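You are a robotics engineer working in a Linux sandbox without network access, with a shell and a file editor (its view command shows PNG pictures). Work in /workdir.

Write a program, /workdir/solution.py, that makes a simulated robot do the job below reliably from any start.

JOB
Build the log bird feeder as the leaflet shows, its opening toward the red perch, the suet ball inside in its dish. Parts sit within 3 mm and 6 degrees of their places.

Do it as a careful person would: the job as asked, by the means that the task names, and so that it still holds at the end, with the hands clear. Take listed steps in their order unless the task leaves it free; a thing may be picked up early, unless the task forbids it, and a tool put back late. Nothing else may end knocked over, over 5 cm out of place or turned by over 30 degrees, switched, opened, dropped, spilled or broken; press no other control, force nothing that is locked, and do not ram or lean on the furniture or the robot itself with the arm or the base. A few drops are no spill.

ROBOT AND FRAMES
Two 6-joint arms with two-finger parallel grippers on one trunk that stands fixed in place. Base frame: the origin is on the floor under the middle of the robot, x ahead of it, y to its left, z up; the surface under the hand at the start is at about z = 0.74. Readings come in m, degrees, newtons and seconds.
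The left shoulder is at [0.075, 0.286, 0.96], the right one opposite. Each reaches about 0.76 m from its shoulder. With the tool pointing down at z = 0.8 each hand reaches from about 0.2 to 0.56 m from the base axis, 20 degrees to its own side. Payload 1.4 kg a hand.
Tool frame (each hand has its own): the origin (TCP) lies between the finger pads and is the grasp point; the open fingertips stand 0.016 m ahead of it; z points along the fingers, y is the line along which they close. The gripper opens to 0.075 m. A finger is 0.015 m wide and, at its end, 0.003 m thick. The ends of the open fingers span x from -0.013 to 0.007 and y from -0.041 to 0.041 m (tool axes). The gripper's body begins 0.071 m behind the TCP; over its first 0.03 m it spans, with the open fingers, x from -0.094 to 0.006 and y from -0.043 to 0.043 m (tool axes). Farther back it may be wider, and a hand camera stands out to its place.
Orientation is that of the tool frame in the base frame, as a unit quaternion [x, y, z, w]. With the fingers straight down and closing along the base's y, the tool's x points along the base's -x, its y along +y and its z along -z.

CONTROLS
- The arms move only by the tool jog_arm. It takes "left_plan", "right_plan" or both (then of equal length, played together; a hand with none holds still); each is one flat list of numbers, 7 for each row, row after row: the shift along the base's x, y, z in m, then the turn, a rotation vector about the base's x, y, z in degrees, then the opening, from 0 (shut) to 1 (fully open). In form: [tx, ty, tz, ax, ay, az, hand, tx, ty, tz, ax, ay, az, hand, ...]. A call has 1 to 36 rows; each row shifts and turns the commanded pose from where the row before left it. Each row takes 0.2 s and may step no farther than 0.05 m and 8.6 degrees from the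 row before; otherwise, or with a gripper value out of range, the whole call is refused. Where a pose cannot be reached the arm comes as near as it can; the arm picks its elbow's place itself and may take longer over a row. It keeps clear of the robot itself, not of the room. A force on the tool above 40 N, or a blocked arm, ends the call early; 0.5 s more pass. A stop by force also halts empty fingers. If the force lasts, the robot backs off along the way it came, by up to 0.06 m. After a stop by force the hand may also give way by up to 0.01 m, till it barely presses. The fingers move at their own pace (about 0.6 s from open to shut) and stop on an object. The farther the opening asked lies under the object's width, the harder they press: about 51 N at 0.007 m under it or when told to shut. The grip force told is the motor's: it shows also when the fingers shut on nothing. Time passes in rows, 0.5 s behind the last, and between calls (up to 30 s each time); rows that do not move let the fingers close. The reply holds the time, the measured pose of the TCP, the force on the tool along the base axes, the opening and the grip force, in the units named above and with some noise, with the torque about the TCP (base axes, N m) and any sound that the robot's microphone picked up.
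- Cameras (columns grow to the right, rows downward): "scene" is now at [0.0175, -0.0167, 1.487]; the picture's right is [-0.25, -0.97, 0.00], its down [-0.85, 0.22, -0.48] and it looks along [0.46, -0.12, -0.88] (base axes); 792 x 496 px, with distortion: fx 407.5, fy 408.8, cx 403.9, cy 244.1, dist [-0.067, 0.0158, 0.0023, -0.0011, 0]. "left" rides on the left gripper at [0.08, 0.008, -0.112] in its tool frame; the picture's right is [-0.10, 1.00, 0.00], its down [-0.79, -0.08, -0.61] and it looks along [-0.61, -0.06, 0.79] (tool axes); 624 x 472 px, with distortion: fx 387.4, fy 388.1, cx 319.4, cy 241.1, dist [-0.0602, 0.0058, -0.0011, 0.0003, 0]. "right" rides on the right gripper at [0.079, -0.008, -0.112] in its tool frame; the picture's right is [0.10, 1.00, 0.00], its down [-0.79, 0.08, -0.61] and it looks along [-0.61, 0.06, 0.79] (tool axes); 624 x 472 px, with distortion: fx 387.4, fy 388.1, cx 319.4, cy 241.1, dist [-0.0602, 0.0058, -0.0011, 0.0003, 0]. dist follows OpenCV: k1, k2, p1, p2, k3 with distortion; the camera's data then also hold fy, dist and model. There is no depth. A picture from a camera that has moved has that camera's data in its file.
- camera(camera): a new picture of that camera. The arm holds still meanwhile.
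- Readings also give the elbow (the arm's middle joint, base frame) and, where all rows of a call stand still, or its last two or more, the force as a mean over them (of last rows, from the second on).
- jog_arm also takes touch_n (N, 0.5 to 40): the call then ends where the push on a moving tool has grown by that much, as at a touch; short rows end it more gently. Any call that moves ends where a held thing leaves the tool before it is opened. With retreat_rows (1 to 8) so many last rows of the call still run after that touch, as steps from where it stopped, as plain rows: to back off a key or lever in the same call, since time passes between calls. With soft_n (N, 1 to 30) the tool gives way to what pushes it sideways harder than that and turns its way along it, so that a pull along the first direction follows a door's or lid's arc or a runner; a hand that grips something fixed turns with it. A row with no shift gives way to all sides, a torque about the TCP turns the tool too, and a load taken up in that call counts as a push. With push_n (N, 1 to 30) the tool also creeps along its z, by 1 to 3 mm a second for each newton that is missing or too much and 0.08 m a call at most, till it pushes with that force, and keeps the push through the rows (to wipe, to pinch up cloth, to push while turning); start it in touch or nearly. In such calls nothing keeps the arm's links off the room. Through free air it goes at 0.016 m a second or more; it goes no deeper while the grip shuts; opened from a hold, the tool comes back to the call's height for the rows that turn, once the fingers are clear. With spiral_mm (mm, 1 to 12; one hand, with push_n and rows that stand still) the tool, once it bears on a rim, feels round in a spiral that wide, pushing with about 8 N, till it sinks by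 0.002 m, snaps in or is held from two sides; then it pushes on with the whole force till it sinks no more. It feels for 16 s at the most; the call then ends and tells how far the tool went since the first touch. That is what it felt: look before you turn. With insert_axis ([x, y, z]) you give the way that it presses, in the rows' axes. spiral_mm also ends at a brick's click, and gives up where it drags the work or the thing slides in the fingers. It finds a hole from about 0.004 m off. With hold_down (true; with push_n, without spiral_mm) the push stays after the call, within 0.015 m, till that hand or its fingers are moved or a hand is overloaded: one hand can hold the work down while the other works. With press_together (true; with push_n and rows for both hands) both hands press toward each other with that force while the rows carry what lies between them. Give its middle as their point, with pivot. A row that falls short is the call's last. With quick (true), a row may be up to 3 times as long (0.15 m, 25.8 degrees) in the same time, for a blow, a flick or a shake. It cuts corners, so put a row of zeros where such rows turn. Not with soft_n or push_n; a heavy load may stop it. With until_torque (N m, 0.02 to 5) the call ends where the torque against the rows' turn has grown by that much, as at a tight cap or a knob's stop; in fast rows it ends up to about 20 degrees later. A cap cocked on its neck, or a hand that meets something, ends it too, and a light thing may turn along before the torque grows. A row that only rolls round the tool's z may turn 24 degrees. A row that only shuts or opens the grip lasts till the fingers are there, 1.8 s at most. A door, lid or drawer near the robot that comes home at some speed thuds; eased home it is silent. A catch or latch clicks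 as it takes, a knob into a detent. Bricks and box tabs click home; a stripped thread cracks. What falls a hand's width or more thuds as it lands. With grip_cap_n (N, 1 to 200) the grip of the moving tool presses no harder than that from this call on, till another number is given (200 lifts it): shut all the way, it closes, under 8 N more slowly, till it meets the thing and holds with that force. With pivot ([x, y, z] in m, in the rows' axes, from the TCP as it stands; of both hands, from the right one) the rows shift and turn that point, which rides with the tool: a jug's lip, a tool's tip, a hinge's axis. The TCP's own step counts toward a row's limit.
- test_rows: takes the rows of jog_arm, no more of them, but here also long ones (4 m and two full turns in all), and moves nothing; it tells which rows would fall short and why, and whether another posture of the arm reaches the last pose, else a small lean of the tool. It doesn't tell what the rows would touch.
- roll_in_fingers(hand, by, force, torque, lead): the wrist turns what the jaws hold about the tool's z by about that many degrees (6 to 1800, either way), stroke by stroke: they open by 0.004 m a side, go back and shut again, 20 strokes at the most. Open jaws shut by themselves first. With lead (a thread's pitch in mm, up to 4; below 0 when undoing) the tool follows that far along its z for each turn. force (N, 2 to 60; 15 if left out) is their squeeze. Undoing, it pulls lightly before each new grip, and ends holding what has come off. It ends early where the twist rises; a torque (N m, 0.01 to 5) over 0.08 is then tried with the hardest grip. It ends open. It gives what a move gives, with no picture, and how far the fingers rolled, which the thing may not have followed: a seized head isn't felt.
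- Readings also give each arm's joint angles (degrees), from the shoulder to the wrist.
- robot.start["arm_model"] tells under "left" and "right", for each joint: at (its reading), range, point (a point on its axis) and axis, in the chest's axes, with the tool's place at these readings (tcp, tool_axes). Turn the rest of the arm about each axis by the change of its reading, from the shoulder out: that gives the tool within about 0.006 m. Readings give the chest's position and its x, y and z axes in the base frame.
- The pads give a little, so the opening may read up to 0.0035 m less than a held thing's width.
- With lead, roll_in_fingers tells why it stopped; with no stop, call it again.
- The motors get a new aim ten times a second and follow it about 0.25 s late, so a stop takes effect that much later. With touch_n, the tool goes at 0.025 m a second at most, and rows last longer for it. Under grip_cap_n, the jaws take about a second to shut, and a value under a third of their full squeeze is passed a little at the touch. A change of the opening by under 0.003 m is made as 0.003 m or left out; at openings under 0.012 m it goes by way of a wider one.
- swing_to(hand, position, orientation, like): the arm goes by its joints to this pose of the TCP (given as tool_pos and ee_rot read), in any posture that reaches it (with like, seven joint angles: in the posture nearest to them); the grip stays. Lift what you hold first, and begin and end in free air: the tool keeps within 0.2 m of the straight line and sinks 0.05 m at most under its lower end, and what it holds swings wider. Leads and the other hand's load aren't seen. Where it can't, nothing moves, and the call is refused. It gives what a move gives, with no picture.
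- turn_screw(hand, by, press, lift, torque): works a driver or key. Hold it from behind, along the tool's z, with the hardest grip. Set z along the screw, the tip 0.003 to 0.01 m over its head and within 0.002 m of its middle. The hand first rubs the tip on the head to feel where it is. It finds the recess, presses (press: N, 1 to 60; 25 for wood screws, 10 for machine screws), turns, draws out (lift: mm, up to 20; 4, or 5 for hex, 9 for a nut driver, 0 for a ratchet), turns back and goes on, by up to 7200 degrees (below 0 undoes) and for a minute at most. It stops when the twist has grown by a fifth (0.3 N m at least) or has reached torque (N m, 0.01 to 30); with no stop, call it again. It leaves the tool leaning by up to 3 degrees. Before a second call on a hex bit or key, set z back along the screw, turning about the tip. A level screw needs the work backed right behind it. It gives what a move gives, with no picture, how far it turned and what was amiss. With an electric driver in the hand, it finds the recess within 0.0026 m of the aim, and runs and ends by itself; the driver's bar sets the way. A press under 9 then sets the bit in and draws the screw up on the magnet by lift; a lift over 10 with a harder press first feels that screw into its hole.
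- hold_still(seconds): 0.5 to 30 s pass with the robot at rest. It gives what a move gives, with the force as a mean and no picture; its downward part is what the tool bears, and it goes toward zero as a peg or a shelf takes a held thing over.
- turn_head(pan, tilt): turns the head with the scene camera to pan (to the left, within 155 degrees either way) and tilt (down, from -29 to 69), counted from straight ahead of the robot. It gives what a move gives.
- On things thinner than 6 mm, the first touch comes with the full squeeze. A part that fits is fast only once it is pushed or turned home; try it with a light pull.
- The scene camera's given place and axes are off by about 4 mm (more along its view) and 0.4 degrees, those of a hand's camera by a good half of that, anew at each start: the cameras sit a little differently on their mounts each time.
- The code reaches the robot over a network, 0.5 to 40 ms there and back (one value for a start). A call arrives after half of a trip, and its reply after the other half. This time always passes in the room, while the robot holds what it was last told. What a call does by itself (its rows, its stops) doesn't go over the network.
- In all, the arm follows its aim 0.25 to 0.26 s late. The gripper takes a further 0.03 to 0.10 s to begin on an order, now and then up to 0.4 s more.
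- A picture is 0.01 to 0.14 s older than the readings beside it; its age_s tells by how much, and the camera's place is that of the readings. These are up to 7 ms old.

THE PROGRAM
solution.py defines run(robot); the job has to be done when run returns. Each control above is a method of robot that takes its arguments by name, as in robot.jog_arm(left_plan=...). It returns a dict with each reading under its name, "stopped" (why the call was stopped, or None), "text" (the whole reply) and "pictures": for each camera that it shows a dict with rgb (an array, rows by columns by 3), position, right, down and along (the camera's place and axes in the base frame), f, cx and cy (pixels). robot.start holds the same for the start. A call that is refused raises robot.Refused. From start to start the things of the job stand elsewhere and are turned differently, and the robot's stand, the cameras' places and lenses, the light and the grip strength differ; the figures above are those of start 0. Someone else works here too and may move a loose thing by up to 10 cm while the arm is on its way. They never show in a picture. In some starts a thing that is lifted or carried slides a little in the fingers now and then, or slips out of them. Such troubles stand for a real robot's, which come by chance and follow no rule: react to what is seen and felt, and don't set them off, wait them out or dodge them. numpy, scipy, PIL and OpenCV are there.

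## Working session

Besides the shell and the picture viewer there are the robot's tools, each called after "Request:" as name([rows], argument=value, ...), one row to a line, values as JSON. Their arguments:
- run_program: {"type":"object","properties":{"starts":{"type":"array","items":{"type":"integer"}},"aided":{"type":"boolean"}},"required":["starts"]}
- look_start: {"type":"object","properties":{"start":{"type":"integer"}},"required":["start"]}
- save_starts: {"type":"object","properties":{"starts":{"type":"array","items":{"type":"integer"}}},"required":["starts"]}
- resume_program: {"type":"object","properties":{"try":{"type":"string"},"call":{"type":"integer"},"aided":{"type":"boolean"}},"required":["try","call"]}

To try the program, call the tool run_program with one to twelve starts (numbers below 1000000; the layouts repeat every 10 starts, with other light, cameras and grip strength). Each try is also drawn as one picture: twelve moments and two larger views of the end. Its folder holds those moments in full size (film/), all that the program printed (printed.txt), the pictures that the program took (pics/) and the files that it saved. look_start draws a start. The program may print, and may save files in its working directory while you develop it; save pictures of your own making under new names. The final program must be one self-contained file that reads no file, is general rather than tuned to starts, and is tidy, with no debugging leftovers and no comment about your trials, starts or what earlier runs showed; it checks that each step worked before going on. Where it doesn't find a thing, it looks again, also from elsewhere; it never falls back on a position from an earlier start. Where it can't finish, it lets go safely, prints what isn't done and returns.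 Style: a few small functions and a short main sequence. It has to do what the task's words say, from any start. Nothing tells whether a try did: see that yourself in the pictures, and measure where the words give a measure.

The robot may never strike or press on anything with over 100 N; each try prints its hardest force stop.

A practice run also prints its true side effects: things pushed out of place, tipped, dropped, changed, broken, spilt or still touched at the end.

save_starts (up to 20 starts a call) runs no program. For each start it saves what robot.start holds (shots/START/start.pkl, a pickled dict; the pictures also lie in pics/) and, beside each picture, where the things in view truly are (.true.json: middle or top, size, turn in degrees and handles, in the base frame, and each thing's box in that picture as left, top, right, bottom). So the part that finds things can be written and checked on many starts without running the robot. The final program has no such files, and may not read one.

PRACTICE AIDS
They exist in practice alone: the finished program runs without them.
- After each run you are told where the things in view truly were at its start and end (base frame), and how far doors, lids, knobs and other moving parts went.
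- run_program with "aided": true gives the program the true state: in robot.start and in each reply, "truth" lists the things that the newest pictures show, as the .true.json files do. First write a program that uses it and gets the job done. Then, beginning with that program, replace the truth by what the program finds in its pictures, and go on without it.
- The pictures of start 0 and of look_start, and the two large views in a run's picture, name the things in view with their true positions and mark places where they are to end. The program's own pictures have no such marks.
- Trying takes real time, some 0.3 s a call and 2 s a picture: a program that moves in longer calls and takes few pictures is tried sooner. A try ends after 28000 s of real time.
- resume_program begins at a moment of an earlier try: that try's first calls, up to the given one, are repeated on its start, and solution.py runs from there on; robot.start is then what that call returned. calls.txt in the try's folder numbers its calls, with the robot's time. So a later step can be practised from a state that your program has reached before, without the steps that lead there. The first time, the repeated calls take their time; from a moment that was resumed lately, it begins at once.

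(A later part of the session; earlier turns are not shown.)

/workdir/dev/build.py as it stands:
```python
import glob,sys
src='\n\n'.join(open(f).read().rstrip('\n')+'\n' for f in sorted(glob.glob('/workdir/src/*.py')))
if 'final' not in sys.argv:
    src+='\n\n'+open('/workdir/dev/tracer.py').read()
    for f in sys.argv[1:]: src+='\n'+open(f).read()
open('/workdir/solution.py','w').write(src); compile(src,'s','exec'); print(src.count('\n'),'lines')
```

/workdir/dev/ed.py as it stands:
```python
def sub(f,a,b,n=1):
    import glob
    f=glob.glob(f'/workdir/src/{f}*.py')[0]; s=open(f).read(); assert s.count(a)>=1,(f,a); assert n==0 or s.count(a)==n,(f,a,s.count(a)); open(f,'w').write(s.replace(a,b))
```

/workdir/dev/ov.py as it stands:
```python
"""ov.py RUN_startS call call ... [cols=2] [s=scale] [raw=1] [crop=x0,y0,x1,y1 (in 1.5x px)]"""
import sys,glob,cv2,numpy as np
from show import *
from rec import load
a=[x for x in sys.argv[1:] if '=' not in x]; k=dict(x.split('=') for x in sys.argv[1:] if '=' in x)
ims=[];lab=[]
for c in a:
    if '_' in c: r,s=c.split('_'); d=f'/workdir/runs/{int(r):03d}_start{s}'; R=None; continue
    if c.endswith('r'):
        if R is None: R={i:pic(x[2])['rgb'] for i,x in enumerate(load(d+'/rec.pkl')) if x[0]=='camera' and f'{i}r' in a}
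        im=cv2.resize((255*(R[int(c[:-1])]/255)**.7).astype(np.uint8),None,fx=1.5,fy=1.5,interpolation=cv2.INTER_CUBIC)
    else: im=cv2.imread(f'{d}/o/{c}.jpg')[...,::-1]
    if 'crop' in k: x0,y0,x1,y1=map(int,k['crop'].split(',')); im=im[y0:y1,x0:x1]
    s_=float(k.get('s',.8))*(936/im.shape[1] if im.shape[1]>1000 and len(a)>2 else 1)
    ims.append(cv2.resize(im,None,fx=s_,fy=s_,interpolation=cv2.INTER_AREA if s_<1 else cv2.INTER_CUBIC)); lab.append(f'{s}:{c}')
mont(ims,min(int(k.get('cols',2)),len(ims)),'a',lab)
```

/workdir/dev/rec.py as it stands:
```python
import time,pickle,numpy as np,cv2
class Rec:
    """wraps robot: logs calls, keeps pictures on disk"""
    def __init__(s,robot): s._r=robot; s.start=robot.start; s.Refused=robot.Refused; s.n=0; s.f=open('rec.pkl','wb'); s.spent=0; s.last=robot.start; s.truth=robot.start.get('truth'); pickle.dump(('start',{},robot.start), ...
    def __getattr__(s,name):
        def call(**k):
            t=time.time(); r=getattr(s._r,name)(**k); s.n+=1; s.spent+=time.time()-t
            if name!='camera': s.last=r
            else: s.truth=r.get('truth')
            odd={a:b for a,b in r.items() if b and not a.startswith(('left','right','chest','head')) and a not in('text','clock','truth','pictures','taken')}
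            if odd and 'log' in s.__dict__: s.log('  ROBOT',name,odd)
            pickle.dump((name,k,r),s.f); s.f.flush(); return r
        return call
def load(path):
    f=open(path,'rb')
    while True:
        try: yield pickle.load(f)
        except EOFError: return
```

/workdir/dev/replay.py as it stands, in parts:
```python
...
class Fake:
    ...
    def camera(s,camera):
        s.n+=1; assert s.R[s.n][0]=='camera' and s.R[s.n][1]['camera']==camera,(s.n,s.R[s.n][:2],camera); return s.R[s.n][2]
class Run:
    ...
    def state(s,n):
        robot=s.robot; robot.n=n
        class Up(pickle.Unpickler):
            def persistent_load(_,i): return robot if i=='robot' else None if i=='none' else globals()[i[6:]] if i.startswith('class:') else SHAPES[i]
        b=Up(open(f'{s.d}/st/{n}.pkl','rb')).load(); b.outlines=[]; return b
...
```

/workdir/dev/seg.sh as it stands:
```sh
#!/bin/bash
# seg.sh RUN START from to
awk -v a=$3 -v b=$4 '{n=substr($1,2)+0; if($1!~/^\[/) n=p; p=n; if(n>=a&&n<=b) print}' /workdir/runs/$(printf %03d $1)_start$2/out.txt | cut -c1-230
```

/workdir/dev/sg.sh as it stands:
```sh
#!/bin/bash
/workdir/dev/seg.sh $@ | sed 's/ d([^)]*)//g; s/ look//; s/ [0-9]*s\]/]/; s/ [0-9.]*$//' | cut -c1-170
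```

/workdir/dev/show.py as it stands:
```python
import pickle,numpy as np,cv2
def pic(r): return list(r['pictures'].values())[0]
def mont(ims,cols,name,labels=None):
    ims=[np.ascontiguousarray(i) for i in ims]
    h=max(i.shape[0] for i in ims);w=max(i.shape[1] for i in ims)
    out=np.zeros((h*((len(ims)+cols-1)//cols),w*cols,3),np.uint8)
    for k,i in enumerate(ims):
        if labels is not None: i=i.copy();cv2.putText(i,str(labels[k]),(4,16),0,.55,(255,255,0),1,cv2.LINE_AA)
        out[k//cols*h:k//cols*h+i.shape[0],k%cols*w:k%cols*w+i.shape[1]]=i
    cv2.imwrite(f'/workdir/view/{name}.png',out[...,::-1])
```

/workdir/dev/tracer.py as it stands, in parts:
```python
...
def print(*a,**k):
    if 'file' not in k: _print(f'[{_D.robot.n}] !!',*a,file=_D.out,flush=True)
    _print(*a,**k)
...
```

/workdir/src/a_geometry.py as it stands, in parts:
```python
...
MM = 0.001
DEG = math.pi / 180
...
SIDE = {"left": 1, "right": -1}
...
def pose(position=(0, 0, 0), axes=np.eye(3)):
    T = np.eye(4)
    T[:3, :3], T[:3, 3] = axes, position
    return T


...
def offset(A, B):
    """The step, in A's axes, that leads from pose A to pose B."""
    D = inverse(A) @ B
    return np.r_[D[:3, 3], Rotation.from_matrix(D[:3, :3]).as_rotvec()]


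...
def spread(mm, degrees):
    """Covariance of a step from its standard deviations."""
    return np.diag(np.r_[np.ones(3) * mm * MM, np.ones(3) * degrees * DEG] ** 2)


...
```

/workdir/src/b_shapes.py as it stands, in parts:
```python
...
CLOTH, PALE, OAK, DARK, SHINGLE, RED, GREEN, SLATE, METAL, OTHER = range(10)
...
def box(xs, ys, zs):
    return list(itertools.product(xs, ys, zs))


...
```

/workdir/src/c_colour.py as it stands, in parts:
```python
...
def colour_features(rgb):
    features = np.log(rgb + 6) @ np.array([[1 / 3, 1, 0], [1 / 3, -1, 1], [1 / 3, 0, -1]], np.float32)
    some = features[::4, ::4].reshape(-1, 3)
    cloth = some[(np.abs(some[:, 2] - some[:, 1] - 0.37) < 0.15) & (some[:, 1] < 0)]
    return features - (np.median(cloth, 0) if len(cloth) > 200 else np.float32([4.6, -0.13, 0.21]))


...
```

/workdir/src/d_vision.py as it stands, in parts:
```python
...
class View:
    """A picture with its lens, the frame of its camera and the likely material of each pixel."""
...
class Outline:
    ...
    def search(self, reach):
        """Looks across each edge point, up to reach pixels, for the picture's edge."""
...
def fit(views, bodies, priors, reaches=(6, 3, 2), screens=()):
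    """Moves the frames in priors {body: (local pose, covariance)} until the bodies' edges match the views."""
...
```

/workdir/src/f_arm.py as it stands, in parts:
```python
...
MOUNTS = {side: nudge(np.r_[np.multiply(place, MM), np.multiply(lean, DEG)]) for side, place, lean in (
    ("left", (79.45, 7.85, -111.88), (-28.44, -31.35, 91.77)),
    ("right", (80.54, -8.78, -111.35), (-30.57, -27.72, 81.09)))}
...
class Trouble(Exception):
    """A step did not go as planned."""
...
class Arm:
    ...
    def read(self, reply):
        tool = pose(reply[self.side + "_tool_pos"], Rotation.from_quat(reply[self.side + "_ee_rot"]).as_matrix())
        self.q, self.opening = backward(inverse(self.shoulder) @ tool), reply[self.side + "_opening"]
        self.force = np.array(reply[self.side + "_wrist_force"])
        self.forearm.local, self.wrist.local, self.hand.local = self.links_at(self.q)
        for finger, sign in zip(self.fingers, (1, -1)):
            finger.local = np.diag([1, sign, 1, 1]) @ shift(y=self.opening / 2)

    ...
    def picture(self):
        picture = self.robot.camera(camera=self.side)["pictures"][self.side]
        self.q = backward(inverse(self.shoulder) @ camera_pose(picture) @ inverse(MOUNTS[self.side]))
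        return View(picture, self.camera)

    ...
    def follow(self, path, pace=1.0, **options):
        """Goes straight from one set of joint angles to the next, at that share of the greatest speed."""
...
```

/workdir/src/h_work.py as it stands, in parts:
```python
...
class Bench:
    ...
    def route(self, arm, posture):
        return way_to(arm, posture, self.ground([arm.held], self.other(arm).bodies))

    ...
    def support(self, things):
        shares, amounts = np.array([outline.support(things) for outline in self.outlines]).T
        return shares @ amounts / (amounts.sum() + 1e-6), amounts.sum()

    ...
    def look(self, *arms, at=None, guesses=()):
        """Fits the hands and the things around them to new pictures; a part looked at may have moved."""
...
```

```bash
cd /workdir/dev; export OMP_NUM_THREADS=1; cat > e.py <<'EOF'
from ed import sub
sub('f_arm','''        return View(picture, self.camera)

    def find_fingers(self):
        """Measures how the camera sits on its mount."""
        view = self.picture()
        view.chances[..., METAL] += view.chances[..., SLATE]
        fit([view], self.fingers, {self.camera: (MOUNTS[self.side], spread([1.5, 1.5, 3], 0.25))}, (20, 10, 5, 3), [self.hand])
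''','''        return picture

    def find_fingers(self, pictures):
        """Measures how the camera sits on its mount: in the mean of unlike pictures only the fingers stay dark."""
        view, mount = View(pictures[0] | {"rgb": np.mean([p["rgb"] for p in pictures], 0)}, self.camera), MOUNTS[self.side]
        view.chances[..., METAL] = np.interp(colour_features(view.rgb)[..., 0], (-0.5, -0.1), (1, 0))
        view.chances[..., CLOTH] = 1 - view.chances[..., METAL]

        def rated(start):
            self.camera.local = start
            outlines, _ = fit([view], self.fingers, {self.camera: (mount, spread([2, 2, 3], 0.25))}, (20, 12, 8, 5, 3), [self.hand])
            return outlines[0].support(self.fingers)[0], self.camera.local

        starts = [mount @ pose(np.multiply(step, MM)) for step in [(0, 0, 0), *box((-2, 2), (-2, 2), (-4, 4))]]
        self.camera.local = max(map(rated, starts), key=itemgetter(0))[1]
''')
sub('h_work','views = [arm.picture() for arm in arms]','views = [View(arm.picture(), arm.camera) for arm in arms]')
sub('h_work','''        arm.find_fingers()
        near =''','''        near =''')
sub('h_work','''        for posture in ((bearings[4], 30, 80, 62, 0, 0), (bearings[2], 35, 85, 45, 0, 70), (bearings[5], 22, 108, 22, 0, -35)):
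            arm.follow(self.route(arm, np.multiply(posture, DEG)))
            self.look(arm)
''','''        postures = np.array([(bearings[4], 30, 80, 62, 0, 0), (bearings[2], 35, 85, 45, 0, 70), (bearings[5], 22, 108, 22, 0, -35)]) * DEG
        pictures = []
        for posture in postures[::-1]:
            arm.follow(self.route(arm, posture))
            pictures.append(arm.picture())
        arm.find_fingers(pictures)
        for posture in postures:
            arm.follow(self.route(arm, posture))
            self.look(arm)
''')
EOF
python e.py; python build.py; cat lib.py | head -40; cat > t.py <<'EOF'
from replay import *
for name in sys.argv[1:]:
    r=Run(name); b=r.state(r.states[1])
    for a in b.arms:
        P=[x[2]['pictures'][a.side] for x in r.R[:20] if x[0]=='camera' and x[1]['camera']==a.side][:4]
        t=time.time(); a.find_fingers(P[1:]); print(name,a.side[0],(offset(MOUNTS[a.side],a.camera.local)*U).round(1),round(time.time()-t,1))
EOF
python t.py 17_6 17_8 17_9 17_10 17_115 17_226 17_338 17_449
```

```text
1707 lines
import sys,pickle,time,json,glob; sys.path.insert(0,'/workdir/dev')
for f in sorted(glob.glob('/workdir/src/*.py')): exec(compile(open(f).read(),f,'exec'))
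from show import *
np.set_printoptions(precision=2,suppress=True,linewidth=190)
U=np.array([1e3,1e3,1e3,1/DEG,1/DEG,1/DEG])
KIND={'pale cross log':'cross','long log':'long','corner stub':'stub','pale gable':'gable','dark ridge beam':'ridge','shingle roof panel':'roof','red bell turret':'turret','green feed dish':'dish','suet ball':'ball'}
def true_parts(s):
    T={}
    for c in ('scene','left','right'):
        for t in json.load(open(f'/workdir/shots/{s%10}/pics/000_{c}.true.json'))['things']: T[tuple(t['centre'])]=(KIND[t['name']],on_table(*t['centre'][:2],t['yaw']))
    return list(T.values())
def draw(o,s=2):
    v=o.view; im=cv2.resize((255*(v.rgb/255)**.7).astype(np.uint8),None,fx=s,fy=s,interpolation=cv2.INTER_CUBIC)
    at=v.project(o.placed()[0])
    for p,r in zip(at,o.rim): cv2.circle(im,tuple(np.round(((p+.5)*s-.5)*8).astype(int)),8 if s>1.2 else 3,(0,255,255) if r else (0,0,255),-1,cv2.LINE_AA,3)
    return im
def cam_pose(p): return pose(p['position'],Rotation.from_matrix(np.stack([p['right'],p['down'],p['along']],1)).as_matrix())
17_6 l [-0.1 -2.2 -4.2  0.  -0.1 -0.3] 0.2
17_6 r [ 1.7 -0.7 -3.   0.   0.2  0.4] 0.2
17_8 l [ 0.3 -1.  -0.1  0.2  0.1 -0.1] 0.2
17_8 r [ 2.2  0.6 -2.7  0.1  0.1  0.1] 0.2
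17_9 l [ 0.9  0.7 -4.5  0.1  0.1  0. ] 0.2
17_9 r [ 0.9  2.1 -4.8 -0.1  0.1  0.1] 0.2
17_10 l [-0.7 -0.1 -6.   0.1 -0.  -0.1] 0.2
17_10 r [-0.   1.6 -2.5  0.2 -0.2 -0. ] 0.2
17_115 l [ 2.4 -0.1  1.1  0.3  0.4  0.1] 0.2
17_115 r [ 2.1 -0.9  1.5  0.4  0.1 -0. ] 0.2
17_226 l [ 0.   0.6 -4.5 -0.1  0.   0. ] 0.2
17_226 r [ 1.8  2.6 -4.5  0.1  0.1  0. ] 0.2
17_338 l [ 0.  -0.6  0.1  0.2  0.1 -0.1] 0.2
17_338 r [ 2.7  0.5 -3.2  0.2  0.2  0. ] 0.2
17_449 l [-0.9  2.1  0.2  0.2  0.2 -0. ] 0.2
17_449 r [ 1.2 -0.2  1.1  0.3 -0.1 -0. ] 0.2
```

```bash
cd /workdir/dev; grep -n "STEP 1 \|STEP 2 " /workdir/runs/017_start338/out.txt | head -12; awk '/STEP 1 ball/{f=1} /STEP 2 /{f=0} f' /workdir/runs/017_start338/out.txt | sed 's/ d([^)]*)//g; s/ look//; s/ [0-9]*s\]/]/; s/ [0-9.]*$//' | cut -c1-190 | head -70
```

```text
23:[47 99s] === STEP 1 ball
33:[59 126s] === STEP 1 ball
36:[62 132s] === STEP 1 ball
45:[75 161s] === STEP 1 ball
56:[87 186s] === STEP 1 ball
59:[90 192s] === STEP 1 ball
64:[96 207s] === STEP 1 ball
78:[122 259s] === STEP 2 cross
[47] === STEP 1 ball
[50] survey True 19 gone [] new []
[50] PICK ball right (650 -112 769) tilt33 lean0 c0.6 at(0 0 22) w40 o56 mis0 q(16 70 45 31 10 10)
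[52]   r sup.52 part.64/51 err(-25.2 3.1 -34.5 1.8 0.3 3.7) F(4 1 1)
[54]   r sup.44 part.47/45 err(-4.6 0.8 -1.1 -0.3 -0.4 -0.2) F(-6 -1 1)
[56]   r sup.43 part.47/44 err(-1.8 -2.5 -2.2 -0.0 -0.3 -0.1) F(0 -0 2)
[57]   shut 41.0 4.9 F(-6 -1 -0)
[58]   ROBOT jog_arm {'stopped': 'stopped in row 7 (right hand): the held thing left the tool; the commanded pose is now the measured one', 'stopped in row 7 (right hand)': 'the held thing l
[58] !! Trouble: the right arm stopped: stopped in row 7 (right hand): the held thing left the tool; the commanded pose is now the measured one
[59] !! Trouble: the ball has slipped out of the fingers
[59] === STEP 1 ball
[59] SEAT ball right (504 -146 805) tilt34 lean0 q(22 33 108 6 -12 -24)
[60] !! Trouble: the ball has slipped out of the fingers
[62] === STEP 1 ball
[63] survey True 19 gone [] new [('ball', '(659 -108 740)', np.float64(1.0))]
[63] PICK ball right (656 -110 769) tilt37 lean-0 c0.6 at(-0 -0 22) w40 o55 mis0 q(16 68 52 22 7 4)
[65]   r sup.42 part.57/48 err(-25.8 3.8 -32.3 1.5 0.4 2.8) F(-1 -0 1)
[67]   r sup.34 part.43/40 err(0.3 -0.7 0.3 -0.2 0.4 -0.5) F(-1 -1 1)
[68]   shut 41.3 4.3 F(-2 -0 -1)
[70]   r sup.40 part.07/31 pinch(-4.6 -0.2 -2.7 0.0 -0.0 -0.0) err(4.9 0.2 2.9 -0.0 0.4 0.0) F(0 0 -3)
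[70] DOWN ball right (312 86 763) tilt36 lean0 q(58 36 115 -10 -3 -9)
[72]   r sup.45 part.44/46 pinch(-4.9 -0.2 -4.1 0.0 -0.5 -0.0) err(-0.7 2.9 17.6 -0.1 0.3 -0.1) F(-1 0 3)
[75] === STEP 1 ball
[77] survey True 19 gone [] new []
[77] PICK ball right (319 96 770) tilt4 lean-0 c0.4 at(1 0 22) w40 o54 mis0 q(56 59 64 52 -2 -23)
[80]   r sup.68 part.72/45 err(-3.9 2.6 -47.9 0.4 -1.3 4.6) F(0 -0 1)
[82]   r sup.64 part.61/52 err(-1.1 -0.0 0.6 0.0 0.1 -1.1) F(0 -1 2)
[83]   shut 41.0 5.9 F(-4 -7 2)
[85]   r sup.67 part.54/53 pinch(1.5 -0.2 -2.6 0.0 -0.1 0.1) err(-2.5 0.2 3.2 -0.0 0.3 -0.1) F(1 1 -3)
[85] SEAT ball right (510 -146 800) tilt4 lean0 q(17 58 59 58 -2 -23)
[86]   ROBOT jog_arm {'stopped': 'stopped in row 5 (right hand): the held thing left the tool; the commanded pose is now the measured one', 'stopped in row 5 (right hand)': 'the held thing l
[86] !! Trouble: the right arm stopped: stopped in row 5 (right hand): the held thing left the tool; the commanded pose is now the measured one
[87] !! Trouble: the ball has slipped out of the fingers
[87] === STEP 1 ball
[87] SEAT ball right (510 -146 800) tilt4 lean0 q(17 58 59 58 -2 -23)
[88] !! Trouble: the ball has slipped out of the fingers
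[90] === STEP 1 ball
[91] survey True 19 gone [] new [('ball', '(378 58 740)', np.float64(1.0))]
[91] PICK ball right (376 60 769) tilt15 lean-0 c0.4 at(0 -0 22) w40 o58 mis0 q(60 56 73 50 -16 82)
[94]   r sup.68 part.00/40 err(10.6 0.2 -45.4 -0.2 -0.1 0.1) F(-1 0 2)
[94] !! Trouble: the ball is not where it was
[96] === STEP 1 ball
[97] survey True 19 gone ['ball'] new [('ball', '(295 83 740)', np.float64(1.0))]
[97] PICK ball right (294 84 770) tilt1 lean0 c0.4 at(1 0 22) w40 o63 mis0 q(64 48 85 46 0 85)
[100]   r sup.75 part.80/45 err(-3.1 1.1 -41.3 0.3 0.2 1.2) F(0 -0 2)
[102]   r sup.72 part.67/51 err(-2.1 1.0 -0.1 0.0 0.2 0.2) F(-1 -0 2)
[103]   shut 41.0 3.0 F(0 -0 1)
[105]   r sup.68 part.60/52 pinch(-0.6 -0.2 -1.6 -0.0 0.1 -0.0) err(-1.5 0.2 1.5 0.0 0.1 0.0) F(1 -0 -4)
[105] SEAT ball right (511 -146 802) tilt1 lean-0 q(17 62 51 65 -1 -23)
[109]   rl sup.61/.60 part.48/52,.17/15 pinch(-0.7 -0.1 -1.4 -0.0 0.2 0.0) err(-2.9 1.9 48.7 0.0 0.7 0.5) F(3 1 0)
[112]   rl sup.55/.60 part.32/52,.10/15 pinch(-0.5 -0.2 -1.7 -0.0 0.1 0.0) err(-1.6 0.2 23.1 -0.7 0.1 -0.2) F(0 -1 2)
[115]   rl sup.56/.59 part.34/52,.05/14 pinch(-0.6 -0.2 -1.6 -0.0 0.1 0.0) err(0.6 0.7 21.7 0.1 -0.4 0.1) F(-0 -0 1)
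[118]   rl sup.52/.61 part.32/52,.05/10 pinch(-0.5 -0.2 -1.7 -0.0 -0.1 0.0) err(1.2 0.9 -1.4 0.1 -0.4 0.1) F(0 0 0)
[120]   CHECK
[122]   rl sup.60/.60 part.51/44,.40/14 err(2.1 1.2 -0.1 0.0 -0.1 -0.0) F(-3 -1 -2)
```

```bash
cd /workdir/dev; for d in /workdir/runs/01[0-7]*; do n=$(grep -c "!! Trouble.*left the tool" $d/out.txt 2>/dev/null); echo -n "$(basename $d):$n "; done; echo; for d in /workdir/runs/01[67]*; do echo -n "$(basename $d) "; awk '/PICK ball/{f=1} /STEP 2 /{f=0} f' $d/out.txt | grep -o "shut [0-9.]* [0-9.]*\|pinch([^ ]* [^ ]* [^ ]*" | tr '\n' ' '; echo; done | cut -c1-220
```

```text
010_start0:0 011_start0:0 011_start3:0 012_start0:0 012_start2:0 012_start3:0 013_start0:0 014_start0:0 015_start0:0 015_start2:0 015_start3:0 016_start1:0 016_start4:0 016_start5:0 016_start7:0 017_start10:0 017_start115:0 017_start226:0 017_start338:3 017_start449:0 017_start6:0 017_start8:0 017_start9:0 
016_start1 shut 40.7 6.0 pinch(-0.8 -0.3 -0.6 pinch(-3.4 -0.3 1.7 pinch(-4.3 -0.3 2.7 pinch(-4.1 -0.3 2.5 
016_start4 shut 40.8 6.5 pinch(-2.7 0.7 -3.3 pinch(-2.4 0.6 -3.7 shut 41.0 5.0 pinch(0.6 0.7 -1.4 pinch(0.2 0.8 -0.8 pinch(0.1 0.8 -0.5 pinch(0.2 0.8 -0.7 pinch(0.2 0.8 -0.7 
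016_start5 shut 40.9 6.8 pinch(-0.7 -1.2 -0.1 pinch(-0.8 -1.3 -0.2 pinch(-0.6 -1.4 -0.6 pinch(-0.9 -1.3 -0.1 
016_start7 shut 40.8 6.8 pinch(-0.4 -0.2 -0.9 pinch(-0.3 -0.2 -1.1 shut 40.7 6.4 pinch(0.0 -0.2 -1.3 pinch(0.1 -0.2 -1.5 pinch(0.0 -0.2 -1.4 pinch(-0.0 -0.2 -1.2 
017_start10 shut 40.6 7.1 pinch(0.8 0.3 0.1 pinch(-1.5 0.2 3.0 pinch(-1.6 0.3 3.0 pinch(-1.5 0.3 3.1 
017_start115 shut 40.9 4.4 pinch(1.5 0.2 -0.2 pinch(1.1 0.3 1.2 pinch(1.1 0.3 0.9 pinch(1.7 0.1 -1.0 
017_start226 shut 40.9 5.3 pinch(0.4 1.4 -0.9 pinch(-1.9 1.4 1.8 pinch(-2.0 1.4 1.8 pinch(-1.8 1.4 1.7 pinch(0.4 1.4 -1.1 
017_start338 shut 41.0 4.9 shut 41.3 4.3 pinch(-4.6 -0.2 -2.7 pinch(-4.9 -0.2 -4.1 shut 41.0 5.9 pinch(1.5 -0.2 -2.6 shut 41.0 3.0 pinch(-0.6 -0.2 -1.6 pinch(-0.7 -0.1 -1.4 pinch(-0.5 -0.2 -1.7 pinch(-0.6 -0.2 -1.6 pinch
017_start449 shut 40.9 7.0 pinch(-0.6 0.2 -1.2 pinch(-0.8 0.3 -0.5 pinch(-0.3 0.2 -2.1 pinch(-0.3 0.2 -2.0 pinch(-0.7 0.3 -1.2 
017_start6 shut 41.0 5.5 pinch(0.7 0.3 -1.3 pinch(0.3 0.3 -0.5 pinch(0.2 0.3 -0.2 pinch(0.3 0.3 -0.5 
017_start8 shut 40.9 5.6 pinch(-1.2 -0.2 -1.1 pinch(-1.6 -0.2 -0.2 pinch(-1.1 -0.2 -1.4 pinch(-1.0 -0.2 -1.4 pinch(-1.0 -0.2 -1.4 
017_start9 shut 40.8 6.9 pinch(-1.3 0.5 -1.5 pinch(-1.2 0.5 -1.8 shut 40.9 6.1 pinch(1.6 0.5 -1.3 pinch(1.3 0.5 -0.9 pinch(1.4 0.5 -0.8 pinch(1.8 0.5 -0.2 pinch(2.0 0.5 -0.3 pinch(2.5 0.6 0.1 
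```

```bash
cd /workdir/dev; cat rd.py; python rd.py 17_338 right 56 61;  python rd.py 17_338 right 82 89; ls /workdir/runs/017_start338; cat /workdir/runs/017_start338/printed.txt | tail -5 | cut -c1-400
```

```text
"""rd.py RUN_S side from to: readings"""
import sys,numpy as np; from rec import load
r,s=sys.argv[1].split('_'); h=sys.argv[2]; a,b=map(int,sys.argv[3:5])
for n,x in enumerate(load(f'/workdir/runs/{int(r):03d}_start{s}/rec.pkl')):
    if n>b: break
    if a<=n and x[0]=='jog_arm' and h+'_plan' in x[1]:
        p=np.array(x[1][h+'_plan']).reshape(-1,7); R=x[2]
        print(n,len(p),'rows',(p[:,:3].sum(0)*1e3).round(1),f'g{p[-1,6]*75:.0f} t{R["clock"]:.0f}',R[h+'_tool_pos'],'F',R[h+'_wrist_force'],'M',R[h+'_moment'],'o',R[h+'_opening'],R[h+'_finger_force'],R['stopped'] and R['stopped'][:70],R.get('sound') or '')
57 1 rows [0. 0. 0.] g0 t106 [0.6432, -0.1157, 0.7741] F [-6.4, -0.6, -0.2] M [-0.02, 0.0, -0.03] o 0.041 4.9 None 
58 8 rows [ 1.4 -0.6 53.2] g0 t109 [0.6503, -0.1147, 0.818] F [-6.3, -2.2, 0.5] M [0.0, 0.0, -0.02] o 0.02 0.1 stopped in row 7 (right hand): the held thing left the tool; the comma 
59 6 rows [-1.   2.  34.3] g0 t111 [0.651, -0.1136, 0.8522] F [-6.3, -1.3, -0.8] M [-0.01, -0.05, -0.05] o 0.0 14.2 None 
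60 8 rows [-149.3  -33.4    7.4] g0 t113 [0.4919, -0.1486, 0.8514] F [4.0, 0.7, -1.4] M [-0.01, 0.04, 0.06] o 0.0 14.1 None 
61 7 rows [-31.5  -5.2  25.7] g0 t115 [0.471, -0.1511, 0.8835] F [4.5, 1.2, -0.1] M [-0.01, -0.06, 0.03] o 0.0 13.7 None 
83 1 rows [0. 0. 0.] g0 t165 [0.3146, 0.0987, 0.772] F [-4.3, -6.7, 1.5] M [0.03, -0.01, 0.04] o 0.041 5.9 None 
84 7 rows [ 1.9  0.9 49.1] g0 t167 [0.3169, 0.1003, 0.8152] F [0.9, 0.9, -2.8] M [0.02, 0.0, 0.04] o 0.041 6.1 None 
86 9 rows [ 189.9 -244.7   31.7] g0 t170 [0.4403, -0.0139, 0.8332] F [0.3, 0.6, -0.8] M [-0.01, 0.02, -0.02] o 0.0165 0.1 stopped in row 5 (right hand): the held thing left the tool; the comma 
87 6 rows [ 1.2 -2.3 33.6] g0 t172 [0.4418, -0.015, 0.8625] F [-0.3, 0.1, -2.9] M [0.05, -0.02, -0.02] o 0.0 19.9 None 
88 5 rows [  65.3 -131.4  -14.5] g0 t173 [0.5043, -0.1479, 0.8513] F [6.5, 1.9, 0.8] M [-0.01, 0.03, 0.04] o 0.0 20.1 None 
89 7 rows [-4.7 -2.9 42.5] g0 t175 [0.5027, -0.1496, 0.8914] F [0.6, -0.5, -2.0] M [0.05, -0.02, 0.05] o 0.0 19.7 None 
calls.txt
film
film.png
o
out.txt
pics
printed.txt
rec.pkl
solution.py
st
Trouble: the right arm stopped: stopped in row 5 (right hand): the held thing left the tool; the commanded pose is now the measured one
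Trouble: the ball has slipped out of the fingers
Trouble: the ball has slipped out of the fingers
Trouble: the ball is not where it was
Trouble: the right arm stopped: stopped in row 5 (right hand): the held thing left the tool; the commanded pose is now the measured one
```

```bash
cd /workdir/runs; for d in 016* 017*; do echo "## $d"; grep "REFIT\|!!" $d/out.txt | sed 's/ [0-9]*s\]/]/; s/   REFIT//; s/Trouble: //' | cut -c1-75 | tr '\n' ';' | cut -c1-900; echo; done
```

```text
## 016_start1
[54] dish (2.0 0.0 -5.3 0.0 5.0 -0.0);[65] dish (1.5 2.1 -0.6 0.7 -0.3 0.5);[84] ball (-1.5 -0.0 2.5 0.0 15.0 -0.0);

## 016_start4

## 016_start5
[22] dish (-12.5 49.5 0.0 0.0 -0.0 6.5);[179] stub (-0.4 -1.0 0.1 0.4 0.3 3.6);[182] stub (-0.3 0.9 -0.1 -0.6 0.2 4.9);[197] stub (-6.4 -0.0 -2.9 0.0 -0.9 -0.0);[370] gable (5.2 0.0 6.6 0.0 12.4 0.0);[528] !! the roof does not go into its seat;[616] !! the roof does not go into its seat;[701] !! the roof does not go into its seat;[771] !! the roof does not go into its seat;

## 016_start7
[132] cross (9.6 0.1 -7.8 0.1 -1.3 0.2);

## 017_start10
[67] dish (-1.4 -2.6 1.9 2.0 3.0 -0.5);[208] stub (-36.4 49.6 -0.0 0.0 0.0 -4.2);[208] !! the stub is not where it was;[485] !! the left arm stopped: stopped in row 1 (left hand): the force on t;[541] !! the base or the roof is not to be seen;[547] !! the base or the roof is not to be seen;[553] !! the base or the roof is not to be seen;[559] !! the base or the roof is not to be seen;[565] !! the base or the roof is not to be seen;[571] !! the base or the roof is not to be seen;[577] !! the base or the roof is not to be seen;[583] !! the base or the roof is not to be seen;[589] !! the base or the roof is not to be seen;[595] !! the base or the roof is not to be seen;[601] !! Not done: roof, turret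;

## 017_start115
[22] dish (-49.1 -33.3 -0.0 0.0 0.0 -13.3);[22] !! the dish is not where it was;[44] dish (-1.1 0.0 1.5 -0.0 -0.8 -0.0);

## 017_start226
[41] !! the fingers missed the dish;[61] dish (-6.8 0.0 -2.0 -0.0 22.0 -0.0);[275] stub (-1.4 0.0 1.8 -0.0 5.5 0.0);

## 017_start338
[58] !! the right arm stopped: stopped in row 7 (right hand): the held thin;[59] !! the ball has slipped out of the fingers;[60] !! the ball has slipped out of the fingers;[86] !! the right arm stopped: stopped in row 5 (right hand): the held thin;[87] !! the ball has slipped out of the fingers;[88] !! the ball has slipped out of the fingers;[94] !! the ball is not where it was;[417] !! the right arm stopped: stopped in row 5 (right hand): the held thi;

## 017_start449
[550] roof (-0.8 -0.0 -0.2 -0.0 0.3 0.0);[554] roof (4.9 -0.0 7.9 0.1 -4.1 0.0);[560] roof (-2.5 -0.0 7.7 0.1 -0.0 0.0);[566] roof (-6.6 0.0 -4.0 0.0 3.2 0.0);

## 017_start6
[60] dish (0.1 -0.0 1.8 -0.0 3.8 0.0);[73] dish (-11.0 -0.0 0.5 0.0 23.5 0.0);[80] dish (4.8 -0.0 1.2 -0.0 -10.1 0.0);

## 017_start8

## 017_start9
[114] !! the cross is not where it was;[252] stub (0.4 0.3 -0.1 0.1 -0.8 -1.5);[296] cross (-0.9 0.0 18.9 0.0 1.1 0.1);[526] !! the fingers missed the roof;[529] !! the roof is out of reach;[530] !! the roof is out of reach;[531] !! the roof is out of reach;[532] !! the roof is out of reach;[533] !! the roof is out of reach;[534] !! the roof is out of reach;[535] !! the roof is out of reach;[536] !! the roof is out of reach;[537] !! the roof is out of reach;[538] !! Not done: roof, turret;
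```

```bash
cd /workdir/dev; ./sg.sh 17 338 400 445; python rd.py 17_338 right 412 420; echo; ./sg.sh 17 449 535 575
```

```text
[400]   shut 17.3 59.0 F(-3 -0 2)
[402]   l sup.29 part.37/84 pinch(2.2 0.0 1.1 -0.0 0.4 -0.6) err(-5.9 -0.1 -1.0 0.0 -0.9 0.6) T(2 4 1) F(5 0 -2)
[402] DOWN gable left (312 -96 782) tilt62 lean1 q(-44 45 105 -2 -58 -59)
[404]   l sup.54 part.54/83 pinch(2.7 0.0 0.9 0.1 0.9 -0.7) err(-0.7 -0.7 13.5 -0.4 0.2 -0.1) T(2 3 1) F(-1 1 2)
[407] === STEP 12 gable
[409] survey True 19 gone [] new []
[409] PICK gable right (296 -127 778) tilt4 lean-0 c0.5 at(17 0 30) w18 o38 mis0 q(39 24 125 26 1 19)
[411]   r sup.49 part.85/129 err(-2.1 -0.8 -45.3 -0.5 0.9 -0.1) F(0 -1 2)
[413]   r sup.51 part.77/128 err(0.5 0.4 0.4 -0.4 -0.2 -0.3) F(0 -1 2)
[414]   shut 17.3 59.7 F(-3 -3 3)
[416]   r sup.46 part.70/126 pinch(0.6 -0.0 -0.5 0.4 0.2 0.2) err(-0.1 -0.0 0.8 -0.4 -0.5 -0.2) T(4 3 0) F(1 0 -2)
[416] SEAT gable right (492 -212 885) tilt4 lean0 q(11 44 64 66 -1 -16)
[417]   ROBOT jog_arm {'stopped': 'stopped in row 5 (right hand): the held thing left the tool; the commanded pose is now the measured one', 'stopped in row 5 (right hand
[417] !! Trouble: the right arm stopped: stopped in row 5 (right hand): the held thing left the tool; the commanded pose is now the measured one
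[419] === STEP 12 gable
[420] survey True 19 gone [] new [('gable', '(348 -81 749)', np.float64(0.0))]
[420] PICK gable right (371 -92 760) tilt41 lean-0 c0.9 at(-1 5 24) w49 o63 mis0 q(25 27 134 -10 31 39)
[422]   r sup.39 part.61/108 err(-28.9 3.1 -32.6 -0.4 0.0 0.0) F(-0 0 2)
[424]   r sup.32 part.46/109 err(0.7 2.0 -0.0 -0.1 0.2 0.4) F(-0 -0 2)
[425]   shut 47.8 58.9 F(-2 -0 3)
[427]   r sup.40 part.54/111 pinch(0.6 -0.4 -0.1 -0.0 0.2 -0.1) err(0.2 0.4 0.1 0.0 0.0 0.1) T(4 2 0) F(-0 -0 -3)
[427] taker (463 42 1039) tilt71 lean-47 (-16 21 93 14 -58 13) at (37 -0 30)
[427] HAND gable right (468 -9 1033) tilt63 lean-42 q(25 10 102 15 44 73)
[431]   lr sup.50/.44 part.48/63,.30/111 pinch(0.5 -0.4 0.1 0.1 0.3 0.0) err(-3.6 -1.5 -63.8 0.3 -0.5 1.3) T(3 4 -0) F(4 0 2)
[434]   lr sup.53/.46 part.52/73,.36/111 pinch(0.5 -0.4 0.0 0.1 0.3 -0.0) err(-0.1 2.0 -40.0 -0.3 0.1 0.1) T(3 4 -0) F(0 1 2)
[437]   lr sup.54/.47 part.45/56,.38/111 pinch(0.6 -0.4 -0.1 0.0 0.3 -0.1) err(-0.0 -0.6 -0.4 -0.3 0.4 -0.3) T(3 3 -0) F(0 2 2)
[438]   shut 17.0 58.9 F(1 0 1)
[442]   lr sup.48/.47 part.37/63,.40/118 pinch(0.3 0.2 -0.6 0.5 0.4 0.4) err(-0.3 -0.2 0.2 -0.5 -0.0 -0.4) T(3 3 -0) F(1 0 1)
[443] === STEP 12 gable
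[443] SEAT gable left (465 -212 881) tilt74 lean-0 q(-64 69 43 11 60 28)
412 10 rows [ -0.9   1.2 -45.4] g38 t769 [0.2881, -0.1282, 0.78] F [0.5, -0.7, 2.2] M [-0.01, 0.08, -0.01] o 0.0377 0.1 None 
414 1 rows [0. 0. 0.] g0 t770 [0.2884, -0.1274, 0.7795] F [-3.1, -3.3, 2.7] M [0.26, -0.03, 0.06] o 0.0173 59.7 None 
415 7 rows [ 1.8  1.1 49.8] g0 t772 [0.291, -0.1255, 0.8263] F [1.0, 0.5, -2.4] M [0.05, 0.03, 0.02] o 0.0173 58.7 None 
417 17 rows [200.1 -83.3 104. ] g0 t775 [0.3445, -0.0832, 0.9233] F [-0.3, -1.6, -2.4] M [0.07, -0.02, 0.05] o 0.0 45.4 stopped in row 5 (right hand): the held thing left the tool; the comma 
418 7 rows [ -7.8 -10.6  41.1] g0 t777 [0.3381, -0.0913, 0.9619] F [0.1, 1.0, -2.7] M [0.04, -0.01, -0.03] o 0.0 45.8 None 
419 18 rows [-230.5 -468.5   18.7] g0 t781 [0.1063, -0.5636, 0.983] F [0.9, -0.2, -1.8] M [-0.05, -0.01, 0.03] o 0.0 44.9 None 

[536]   CHECK
[538]   rl sup.25/.56 part.52/67,.53/88 err(-0.6 -0.5 0.2 0.3 0.0 0.2) T(2 1 0) F(1 1 -3)
[538] === STEP 15 roof
[541] survey True 19 gone [] new []
[541] PICK roof right (654 -640 765) tilt58 lean0 c11.3 at(82 -13 20) w12 o49 mis29 q(-37 80 37 10 35 26)
[543]   r sup.32 part.36/187 err(-39.3 9.7 -32.3 -0.9 2.0 -0.5) F(1 -0 1)
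[545]   r sup.32 part.36/183 err(-39.4 1.7 -25.1 -0.2 -0.2 -0.5) F(-2 2 3)
[547]   r sup.04 part.05/72 err(1.8 -1.4 1.6 0.3 -0.1 0.1) F(-5 4 1)
[548]   shut 10.8 58.3 F(4 -4 3)
[550]   REFIT roof (-0.8 -0.0 -0.2 -0.0 0.3 0.0)
[550]   r sup.03 part.01/79 pinch(0.0 0.0 0.0 0.0 0.0 0.0) err(1.8 0.0 1.6 0.0 -0.1 0.0) T(-8 -2 12) F(6 -4 -2)
[550] SEAT roof right (435 -237 889) tilt62 lean-27 q(-10 14 124 27 60 106)
[554]   REFIT roof (4.9 -0.0 7.9 0.1 -4.1 0.0)
[554]   rl sup.28/.53 part.08/110,.40/161 pinch(3.4 -0.2 13.5 0.6 -8.0 0.3) err(-8.3 4.1 35.8 -0.1 6.5 -1.1) T(-7 -3 12) F(-4 2 -2)
[557]   rl sup.33/.56 part.12/111,.48/173 pinch(5.0 -0.2 13.6 0.8 -7.2 0.5) err(2.8 -0.2 13.0 -0.3 -0.5 -0.4) T(3 -6 -0) F(-1 -2 2)
[560]   REFIT roof (-2.5 -0.0 7.7 0.1 -0.0 0.0)
[560]   rl sup.31/.60 part.09/110,.53/180 pinch(1.8 -0.4 20.9 1.0 -7.2 0.6) err(-6.3 -1.1 10.2 -0.0 -0.2 -0.1) T(5 1 -2) F(-1 -1 2)
[563]   rl sup.31/.58 part.11/109,.51/177 pinch(2.0 -0.4 20.2 1.1 -6.4 0.5) err(0.1 -0.8 10.9 0.4 -1.3 0.1) T(6 0 -4) F(-1 0 2)
[566]   REFIT roof (-6.6 0.0 -4.0 0.0 3.2 0.0)
[566]   rl sup.34/.60 part.29/83,.57/173 pinch(-4.4 -0.3 16.2 1.0 -3.4 0.6) err(-0.2 1.1 4.0 0.1 -2.9 0.0) T(4 1 0) F(-3 1 -1)
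[570]   rl sup.32/.56 part.25/79,.44/176 pinch(-3.2 -0.2 15.7 0.3 -0.5 0.2) err(0.3 -1.2 11.4 0.4 -2.2 0.7) T(4 1 -0) F(-1 -1 2)
[573]   rl sup.32/.58 part.25/81,.48/174 pinch(-3.1 -0.3 15.9 0.4 -0.1 0.2) err(1.7 -2.6 9.1 -0.3 -1.0 0.0) T(5 1 -1) F(-4 2 0)
```

```bash
cd /workdir/dev; export OMP_NUM_THREADS=1; cat > t.py <<'EOF'
from replay import *
def cl(rgb):
    f=np.log(cv2.GaussianBlur(rgb.astype(np.float32),(0,0),.6)+6)@np.array([[1/3,1,0],[1/3,-1,1],[1/3,0,-1]],np.float32)
    s=f[::4,::4].reshape(-1,3); c=s[(np.abs(s[:,2]-s[:,1]-.37)<.15)&(s[:,1]<0)]
    return np.r_[np.median(c,0) if len(c) else [0,0,0],len(c),rgb.mean()]
for name in sys.argv[1:]:
    r=Run(name)
    for side in SIDE:
        X=np.array([np.r_[cl(x[2]['pictures'][side]['rgb']),n] for n,x in enumerate(r.R) if x[0]=='camera' and x[1]['camera']==side])
        print(name,side,len(X)); print(np.percentile(X[:,:5],[0,5,50,95,100],axis=0).T.round(2).tolist())
        if side=='right' and name=='17_449': print(X[(X[:,5]>540)&(X[:,5]<560)])
EOF
python t.py 17_449 17_10; python ov.py 17_449 545 547 550 554 cols=2 s=0.6
```

```text
17_449 left 124
[[4.4, 4.69, 4.79, 4.89, 5.16], [-0.16, -0.16, -0.15, -0.15, -0.08], [0.18, 0.19, 0.2, 0.2, 0.34], [132.0, 3815.7, 5795.0, 8653.75, 10781.0], [73.56, 87.29, 96.1, 106.42, 119.36]]
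17_449 right 192
[[4.12, 4.48, 4.71, 4.96, 5.06], [-0.14, -0.13, -0.11, -0.09, -0.03], [0.17, 0.18, 0.21, 0.23, 0.26], [488.0, 1494.2, 4963.5, 11138.25, 13071.0], [70.3, 77.2, 92.57, 107.98, 115.77]]
[[   4.74   -0.1     0.23 2816.     78.06  543.  ]
 [   4.67   -0.09    0.24 2606.     72.58  545.  ]
 [   4.34   -0.03    0.26 3451.     74.51  547.  ]
 [   4.68   -0.09    0.23 4193.     81.44  550.  ]
 [   4.88   -0.11    0.18 3150.    100.61  553.  ]
 [   4.97   -0.11    0.18 3482.    105.11  556.  ]
 [   4.94   -0.11    0.18 3512.    101.91  559.  ]]
17_10 left 102
[[3.48, 4.5, 4.78, 4.88, 5.24], [-0.2, -0.19, -0.18, -0.14, -0.07], [0.17, 0.18, 0.19, 0.21, 0.33], [251.0, 1991.15, 5669.0, 8325.45, 10964.0], [79.09, 86.78, 96.47, 110.24, 122.69]]
17_10 right 143
[[4.25, 4.42, 4.63, 4.87, 4.95], [-0.17, -0.17, -0.15, -0.14, -0.13], [0.17, 0.18, 0.2, 0.21, 0.22], [1005.0, 1545.8, 6262.0, 11119.6, 12095.0], [60.7, 70.29, 83.24, 100.76, 110.11]]
```

View /workdir/view/a.png

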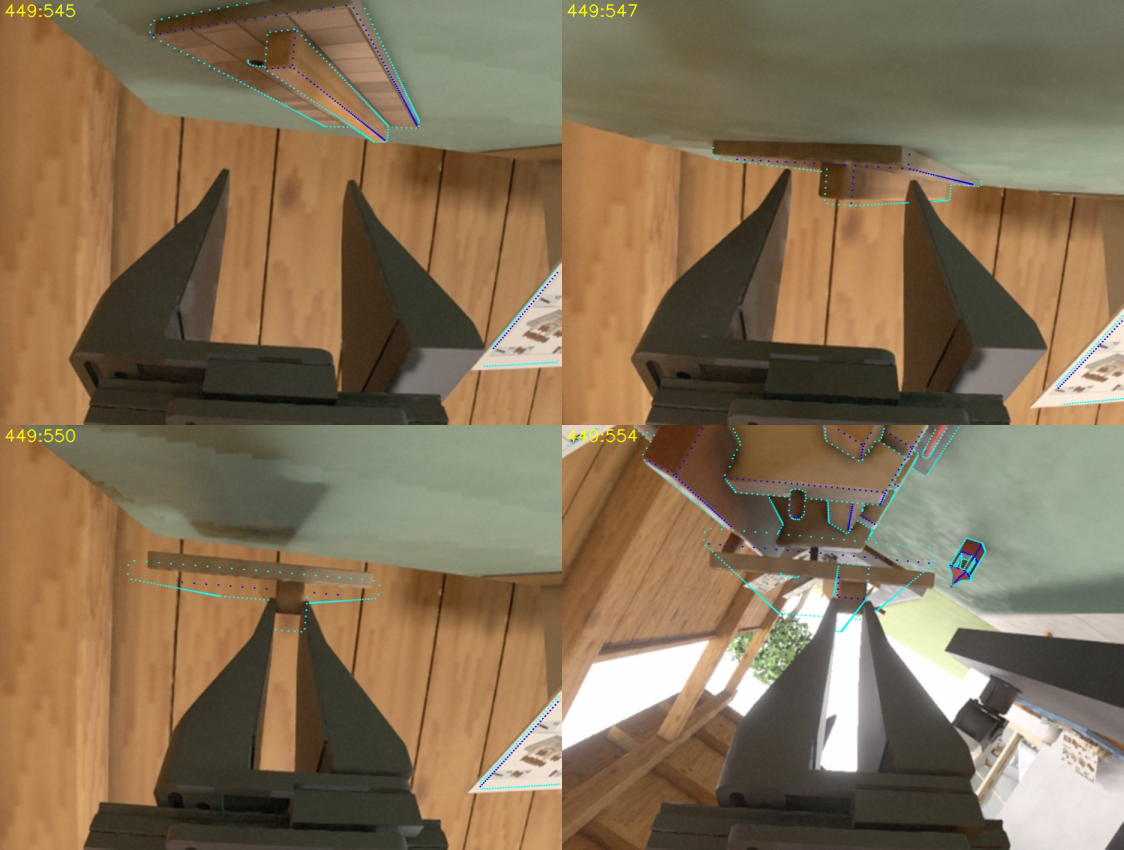

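```bash
cd /workdir/dev; export OMP_NUM_THREADS=1; python rd.py 17_10 left 478 486; python rd.py 17_226 right 34 41; cat > t.py <<'EOF'
from replay import *
import re
F=[]
for d in glob.glob('/workdir/runs/01[67]*/out.txt'):
    L=open(d).read().splitlines()
    for a,b in zip(L,L[1:]):
        if '  shut' in b: F.append([float(x) for x in re.search(r'F\(([^)]*)\)',a).group(1).split()])
F=np.array(F); print(len(F),np.percentile(F[:,2],[0,5,50,90,95,98,100]),np.sort(F[:,2])[-12:])
EOF
python t.py; cat plan.py | head -30; ls; cat rec.py
```

```text
479 34 rows [ 229.5 -378.5 -182.6] g29 t861 [0.3349, 0.1817, 0.8051] F [-0.8, 0.0, 2.2] M [0.01, 0.05, 0.06] o 0.0286 0.1 None 
481 6 rows [ 5.4 -5.1 -2.9] g29 t863 [0.3405, 0.1767, 0.8015] F [-0.4, 0.3, 3.0] M [-0.04, 0.04, 0.03] o 0.0286 0.1 None 
483 10 rows [ -1.1  -0.7 -44.2] g29 t866 [0.3386, 0.1776, 0.7613] F [-3.3, -1.0, 16.7] M [0.1, -0.16, 0.0] o 0.0283 0.0 None 
485 1 rows [0. 0. 0.] g0 t867 [0.342, 0.178, 0.7621] F [-0.8, -0.8, 5.4] M [-0.05, -0.11, 0.03] o 0.0112 51.0 stopped in row 1 (left hand): the force on the tool passed its limit a 
486 7 rows [ 1.4  3.7 42.6] g0 t869 [0.343, 0.1794, 0.8014] F [-0.3, -0.4, -3.0] M [-0.03, -0.03, 0.06] o 0.0112 51.2 None 
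35 19 rows [357.9 259.6 -56.9] g75 t80 [0.4663, -0.3018, 0.9301] F [-5.5, 0.3, -1.4] M [-0.06, -0.02, 0.04] o 0.075 0.0 None 
36 19 rows [-148.7  403.5 -120.7] g75 t84 [0.3154, 0.1026, 0.8123] F [-0.4, -1.6, 2.8] M [0.0, 0.05, 0.04] o 0.075 0.1 None 
38 10 rows [  0.3  -1.5 -47. ] g75 t87 [0.3159, 0.1011, 0.7646] F [0.6, -0.2, 1.5] M [-0.03, 0.06, 0.07] o 0.075 0.0 None 
40 1 rows [0. 0. 0.] g0 t92 [0.3167, 0.1013, 0.7613] F [2.1, 3.7, -0.8] M [0.0, -0.01, 0.04] o 0.0 0.0 None 
41 1 rows [0. 0. 0.] g73 t94 [0.3172, 0.1019, 0.7617] F [-4.1, -5.2, 0.1] M [0.05, -0.02, 0.04] o 0.0732 0.1 None 
from lib import *
class R: start=pickle.load(open('/workdir/shots/0/start.pkl','rb'))
LAY=pickle.load(open('layouts.pkl','rb'))
BY=[-.2,-.19,0,-.19,-.195,-.25,-.245,-.195,-.143,-.15]
def desc(T):
    return f"tilt{math.degrees(math.acos(-T[2,2])):.0f} lean{math.degrees(math.asin(T[2,1])):.0f}"
def world(s):
    base=Body(on_table(.505,BY[s],-90),'base'); leaf=Body(on_table(.718,BY[s]+(.113 if s==2 else 0),-90),'leaflet')
    P=[Body(T,k) for k,T in true_parts(s)]+[Body(T if s!=1 else on_table(.64,-.2,0),k) for k,T in LAY[s] if k=='ball']
    return base,leaf,P,np.array([[.14,BY[s]-.6],[.92,BY[s]+.6]])
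if __name__=='__main__':
  print(len(FINGER_POINTS),len(PALM_POINTS),{k:len(holds_of(k).cost) for k in FACES})
  for s in map(int,sys.argv[1:]):
    arms=[Arm(R,h) for h in SIDE]; base,leaf,P,table=world(s); fixed=[base,leaf]; t=time.time(); print('start',s)
    for kind,seat,depth in STEPS:
        seat=base.world@seat; txt=''; part=None; held=None
        for leg_no in range(4):
            if held is None:
                g=Ground(table,fixed+P); best=None
                for sk in (4,60):
                    cand=[(p,[(a,picks_of(p,a,g,sk)) for a in arms]) for p in ([part] if part else P) if p.kind==kind]
                    p,opt=min(cand,key=lambda c:min(h.cost.min(initial=99)+2*(a.side=='left') for a,h in c[1]))
                    if min(h.cost.min(initial=99) for a,h in opt)<4: break
                part=p
            else: opt=[held]
            leg=Journey(kind,seat,arms,Ground(table,fixed+[p for p in P if p is not part])).next_leg(opt)
            if not leg.action: txt+=f' STUCK {part.world[:2,3]} picks {[h.cost.min(initial=99) for a,h in opt]}'; break
            if held is None:
                mis=math.degrees(math.acos(min(1,leg.hold.approach[:3,1]@leg.hold.tools[:3,1])))
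                txt+=f' pick {leg.arm.side[0]} {part.world[:2,3]} c{leg.hold.cost:.1f} {desc(part.world@leg.hold.approach)} mis{mis:.0f} x{leg.hold.tools[0,3]*1e3:.0f} o{leg.hold.opening*1e3:.0f}'
__pycache__
armerr.py
armerr2.py
armerr3.py
bias.py
build.py
calib_shapes.py
col1.py
det.py
dims.pkl
dims.py
e.py
ed.py
exp.py
fing.pkl
fing.py
geo.py
kin.py
layouts.pkl
lg.sh
lib.py
mont.py
ov.py
plan.py
rd.py
reach.py
rec.py
rect.py
replay.py
scenes.pkl
seg.sh
sg.sh
show.py
t.py
t2.py
t3.py
tr.py
tracer.py
x1.py
import time,pickle,numpy as np,cv2
class Rec:
    """wraps robot: logs calls, keeps pictures on disk"""
    def __init__(s,robot): s._r=robot; s.start=robot.start; s.Refused=robot.Refused; s.n=0; s.f=open('rec.pkl','wb'); s.spent=0; s.last=robot.start; s.truth=robot.start.get('truth'); pickle.dump(('start',{},robot.start),s.f)
    def __getattr__(s,name):
        def call(**k):
            t=time.time(); r=getattr(s._r,name)(**k); s.n+=1; s.spent+=time.time()-t
            if name!='camera': s.last=r
            else: s.truth=r.get('truth')
            odd={a:b for a,b in r.items() if b and not a.startswith(('left','right','chest','head')) and a not in('text','clock','truth','pictures','taken')}
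            if odd and 'log' in s.__dict__: s.log('  ROBOT',name,odd)
            pickle.dump((name,k,r),s.f); s.f.flush(); return r
        return call
def load(path):
    f=open(path,'rb')
    while True:
        try: yield pickle.load(f)
        except EOFError: returnTraceback (most recent call last):
  File "/workdir/dev/t.py", line 7, in <module>
    if '  shut' in b: F.append([float(x) for x in re.search(r'F\(([^)]*)\)',a).group(1).split()])
                                                  ^^^^^^^^^^^^^^^^^^^^^^^^^^^^^^^^^^
AttributeError: 'NoneType' object has no attribute 'group'
```

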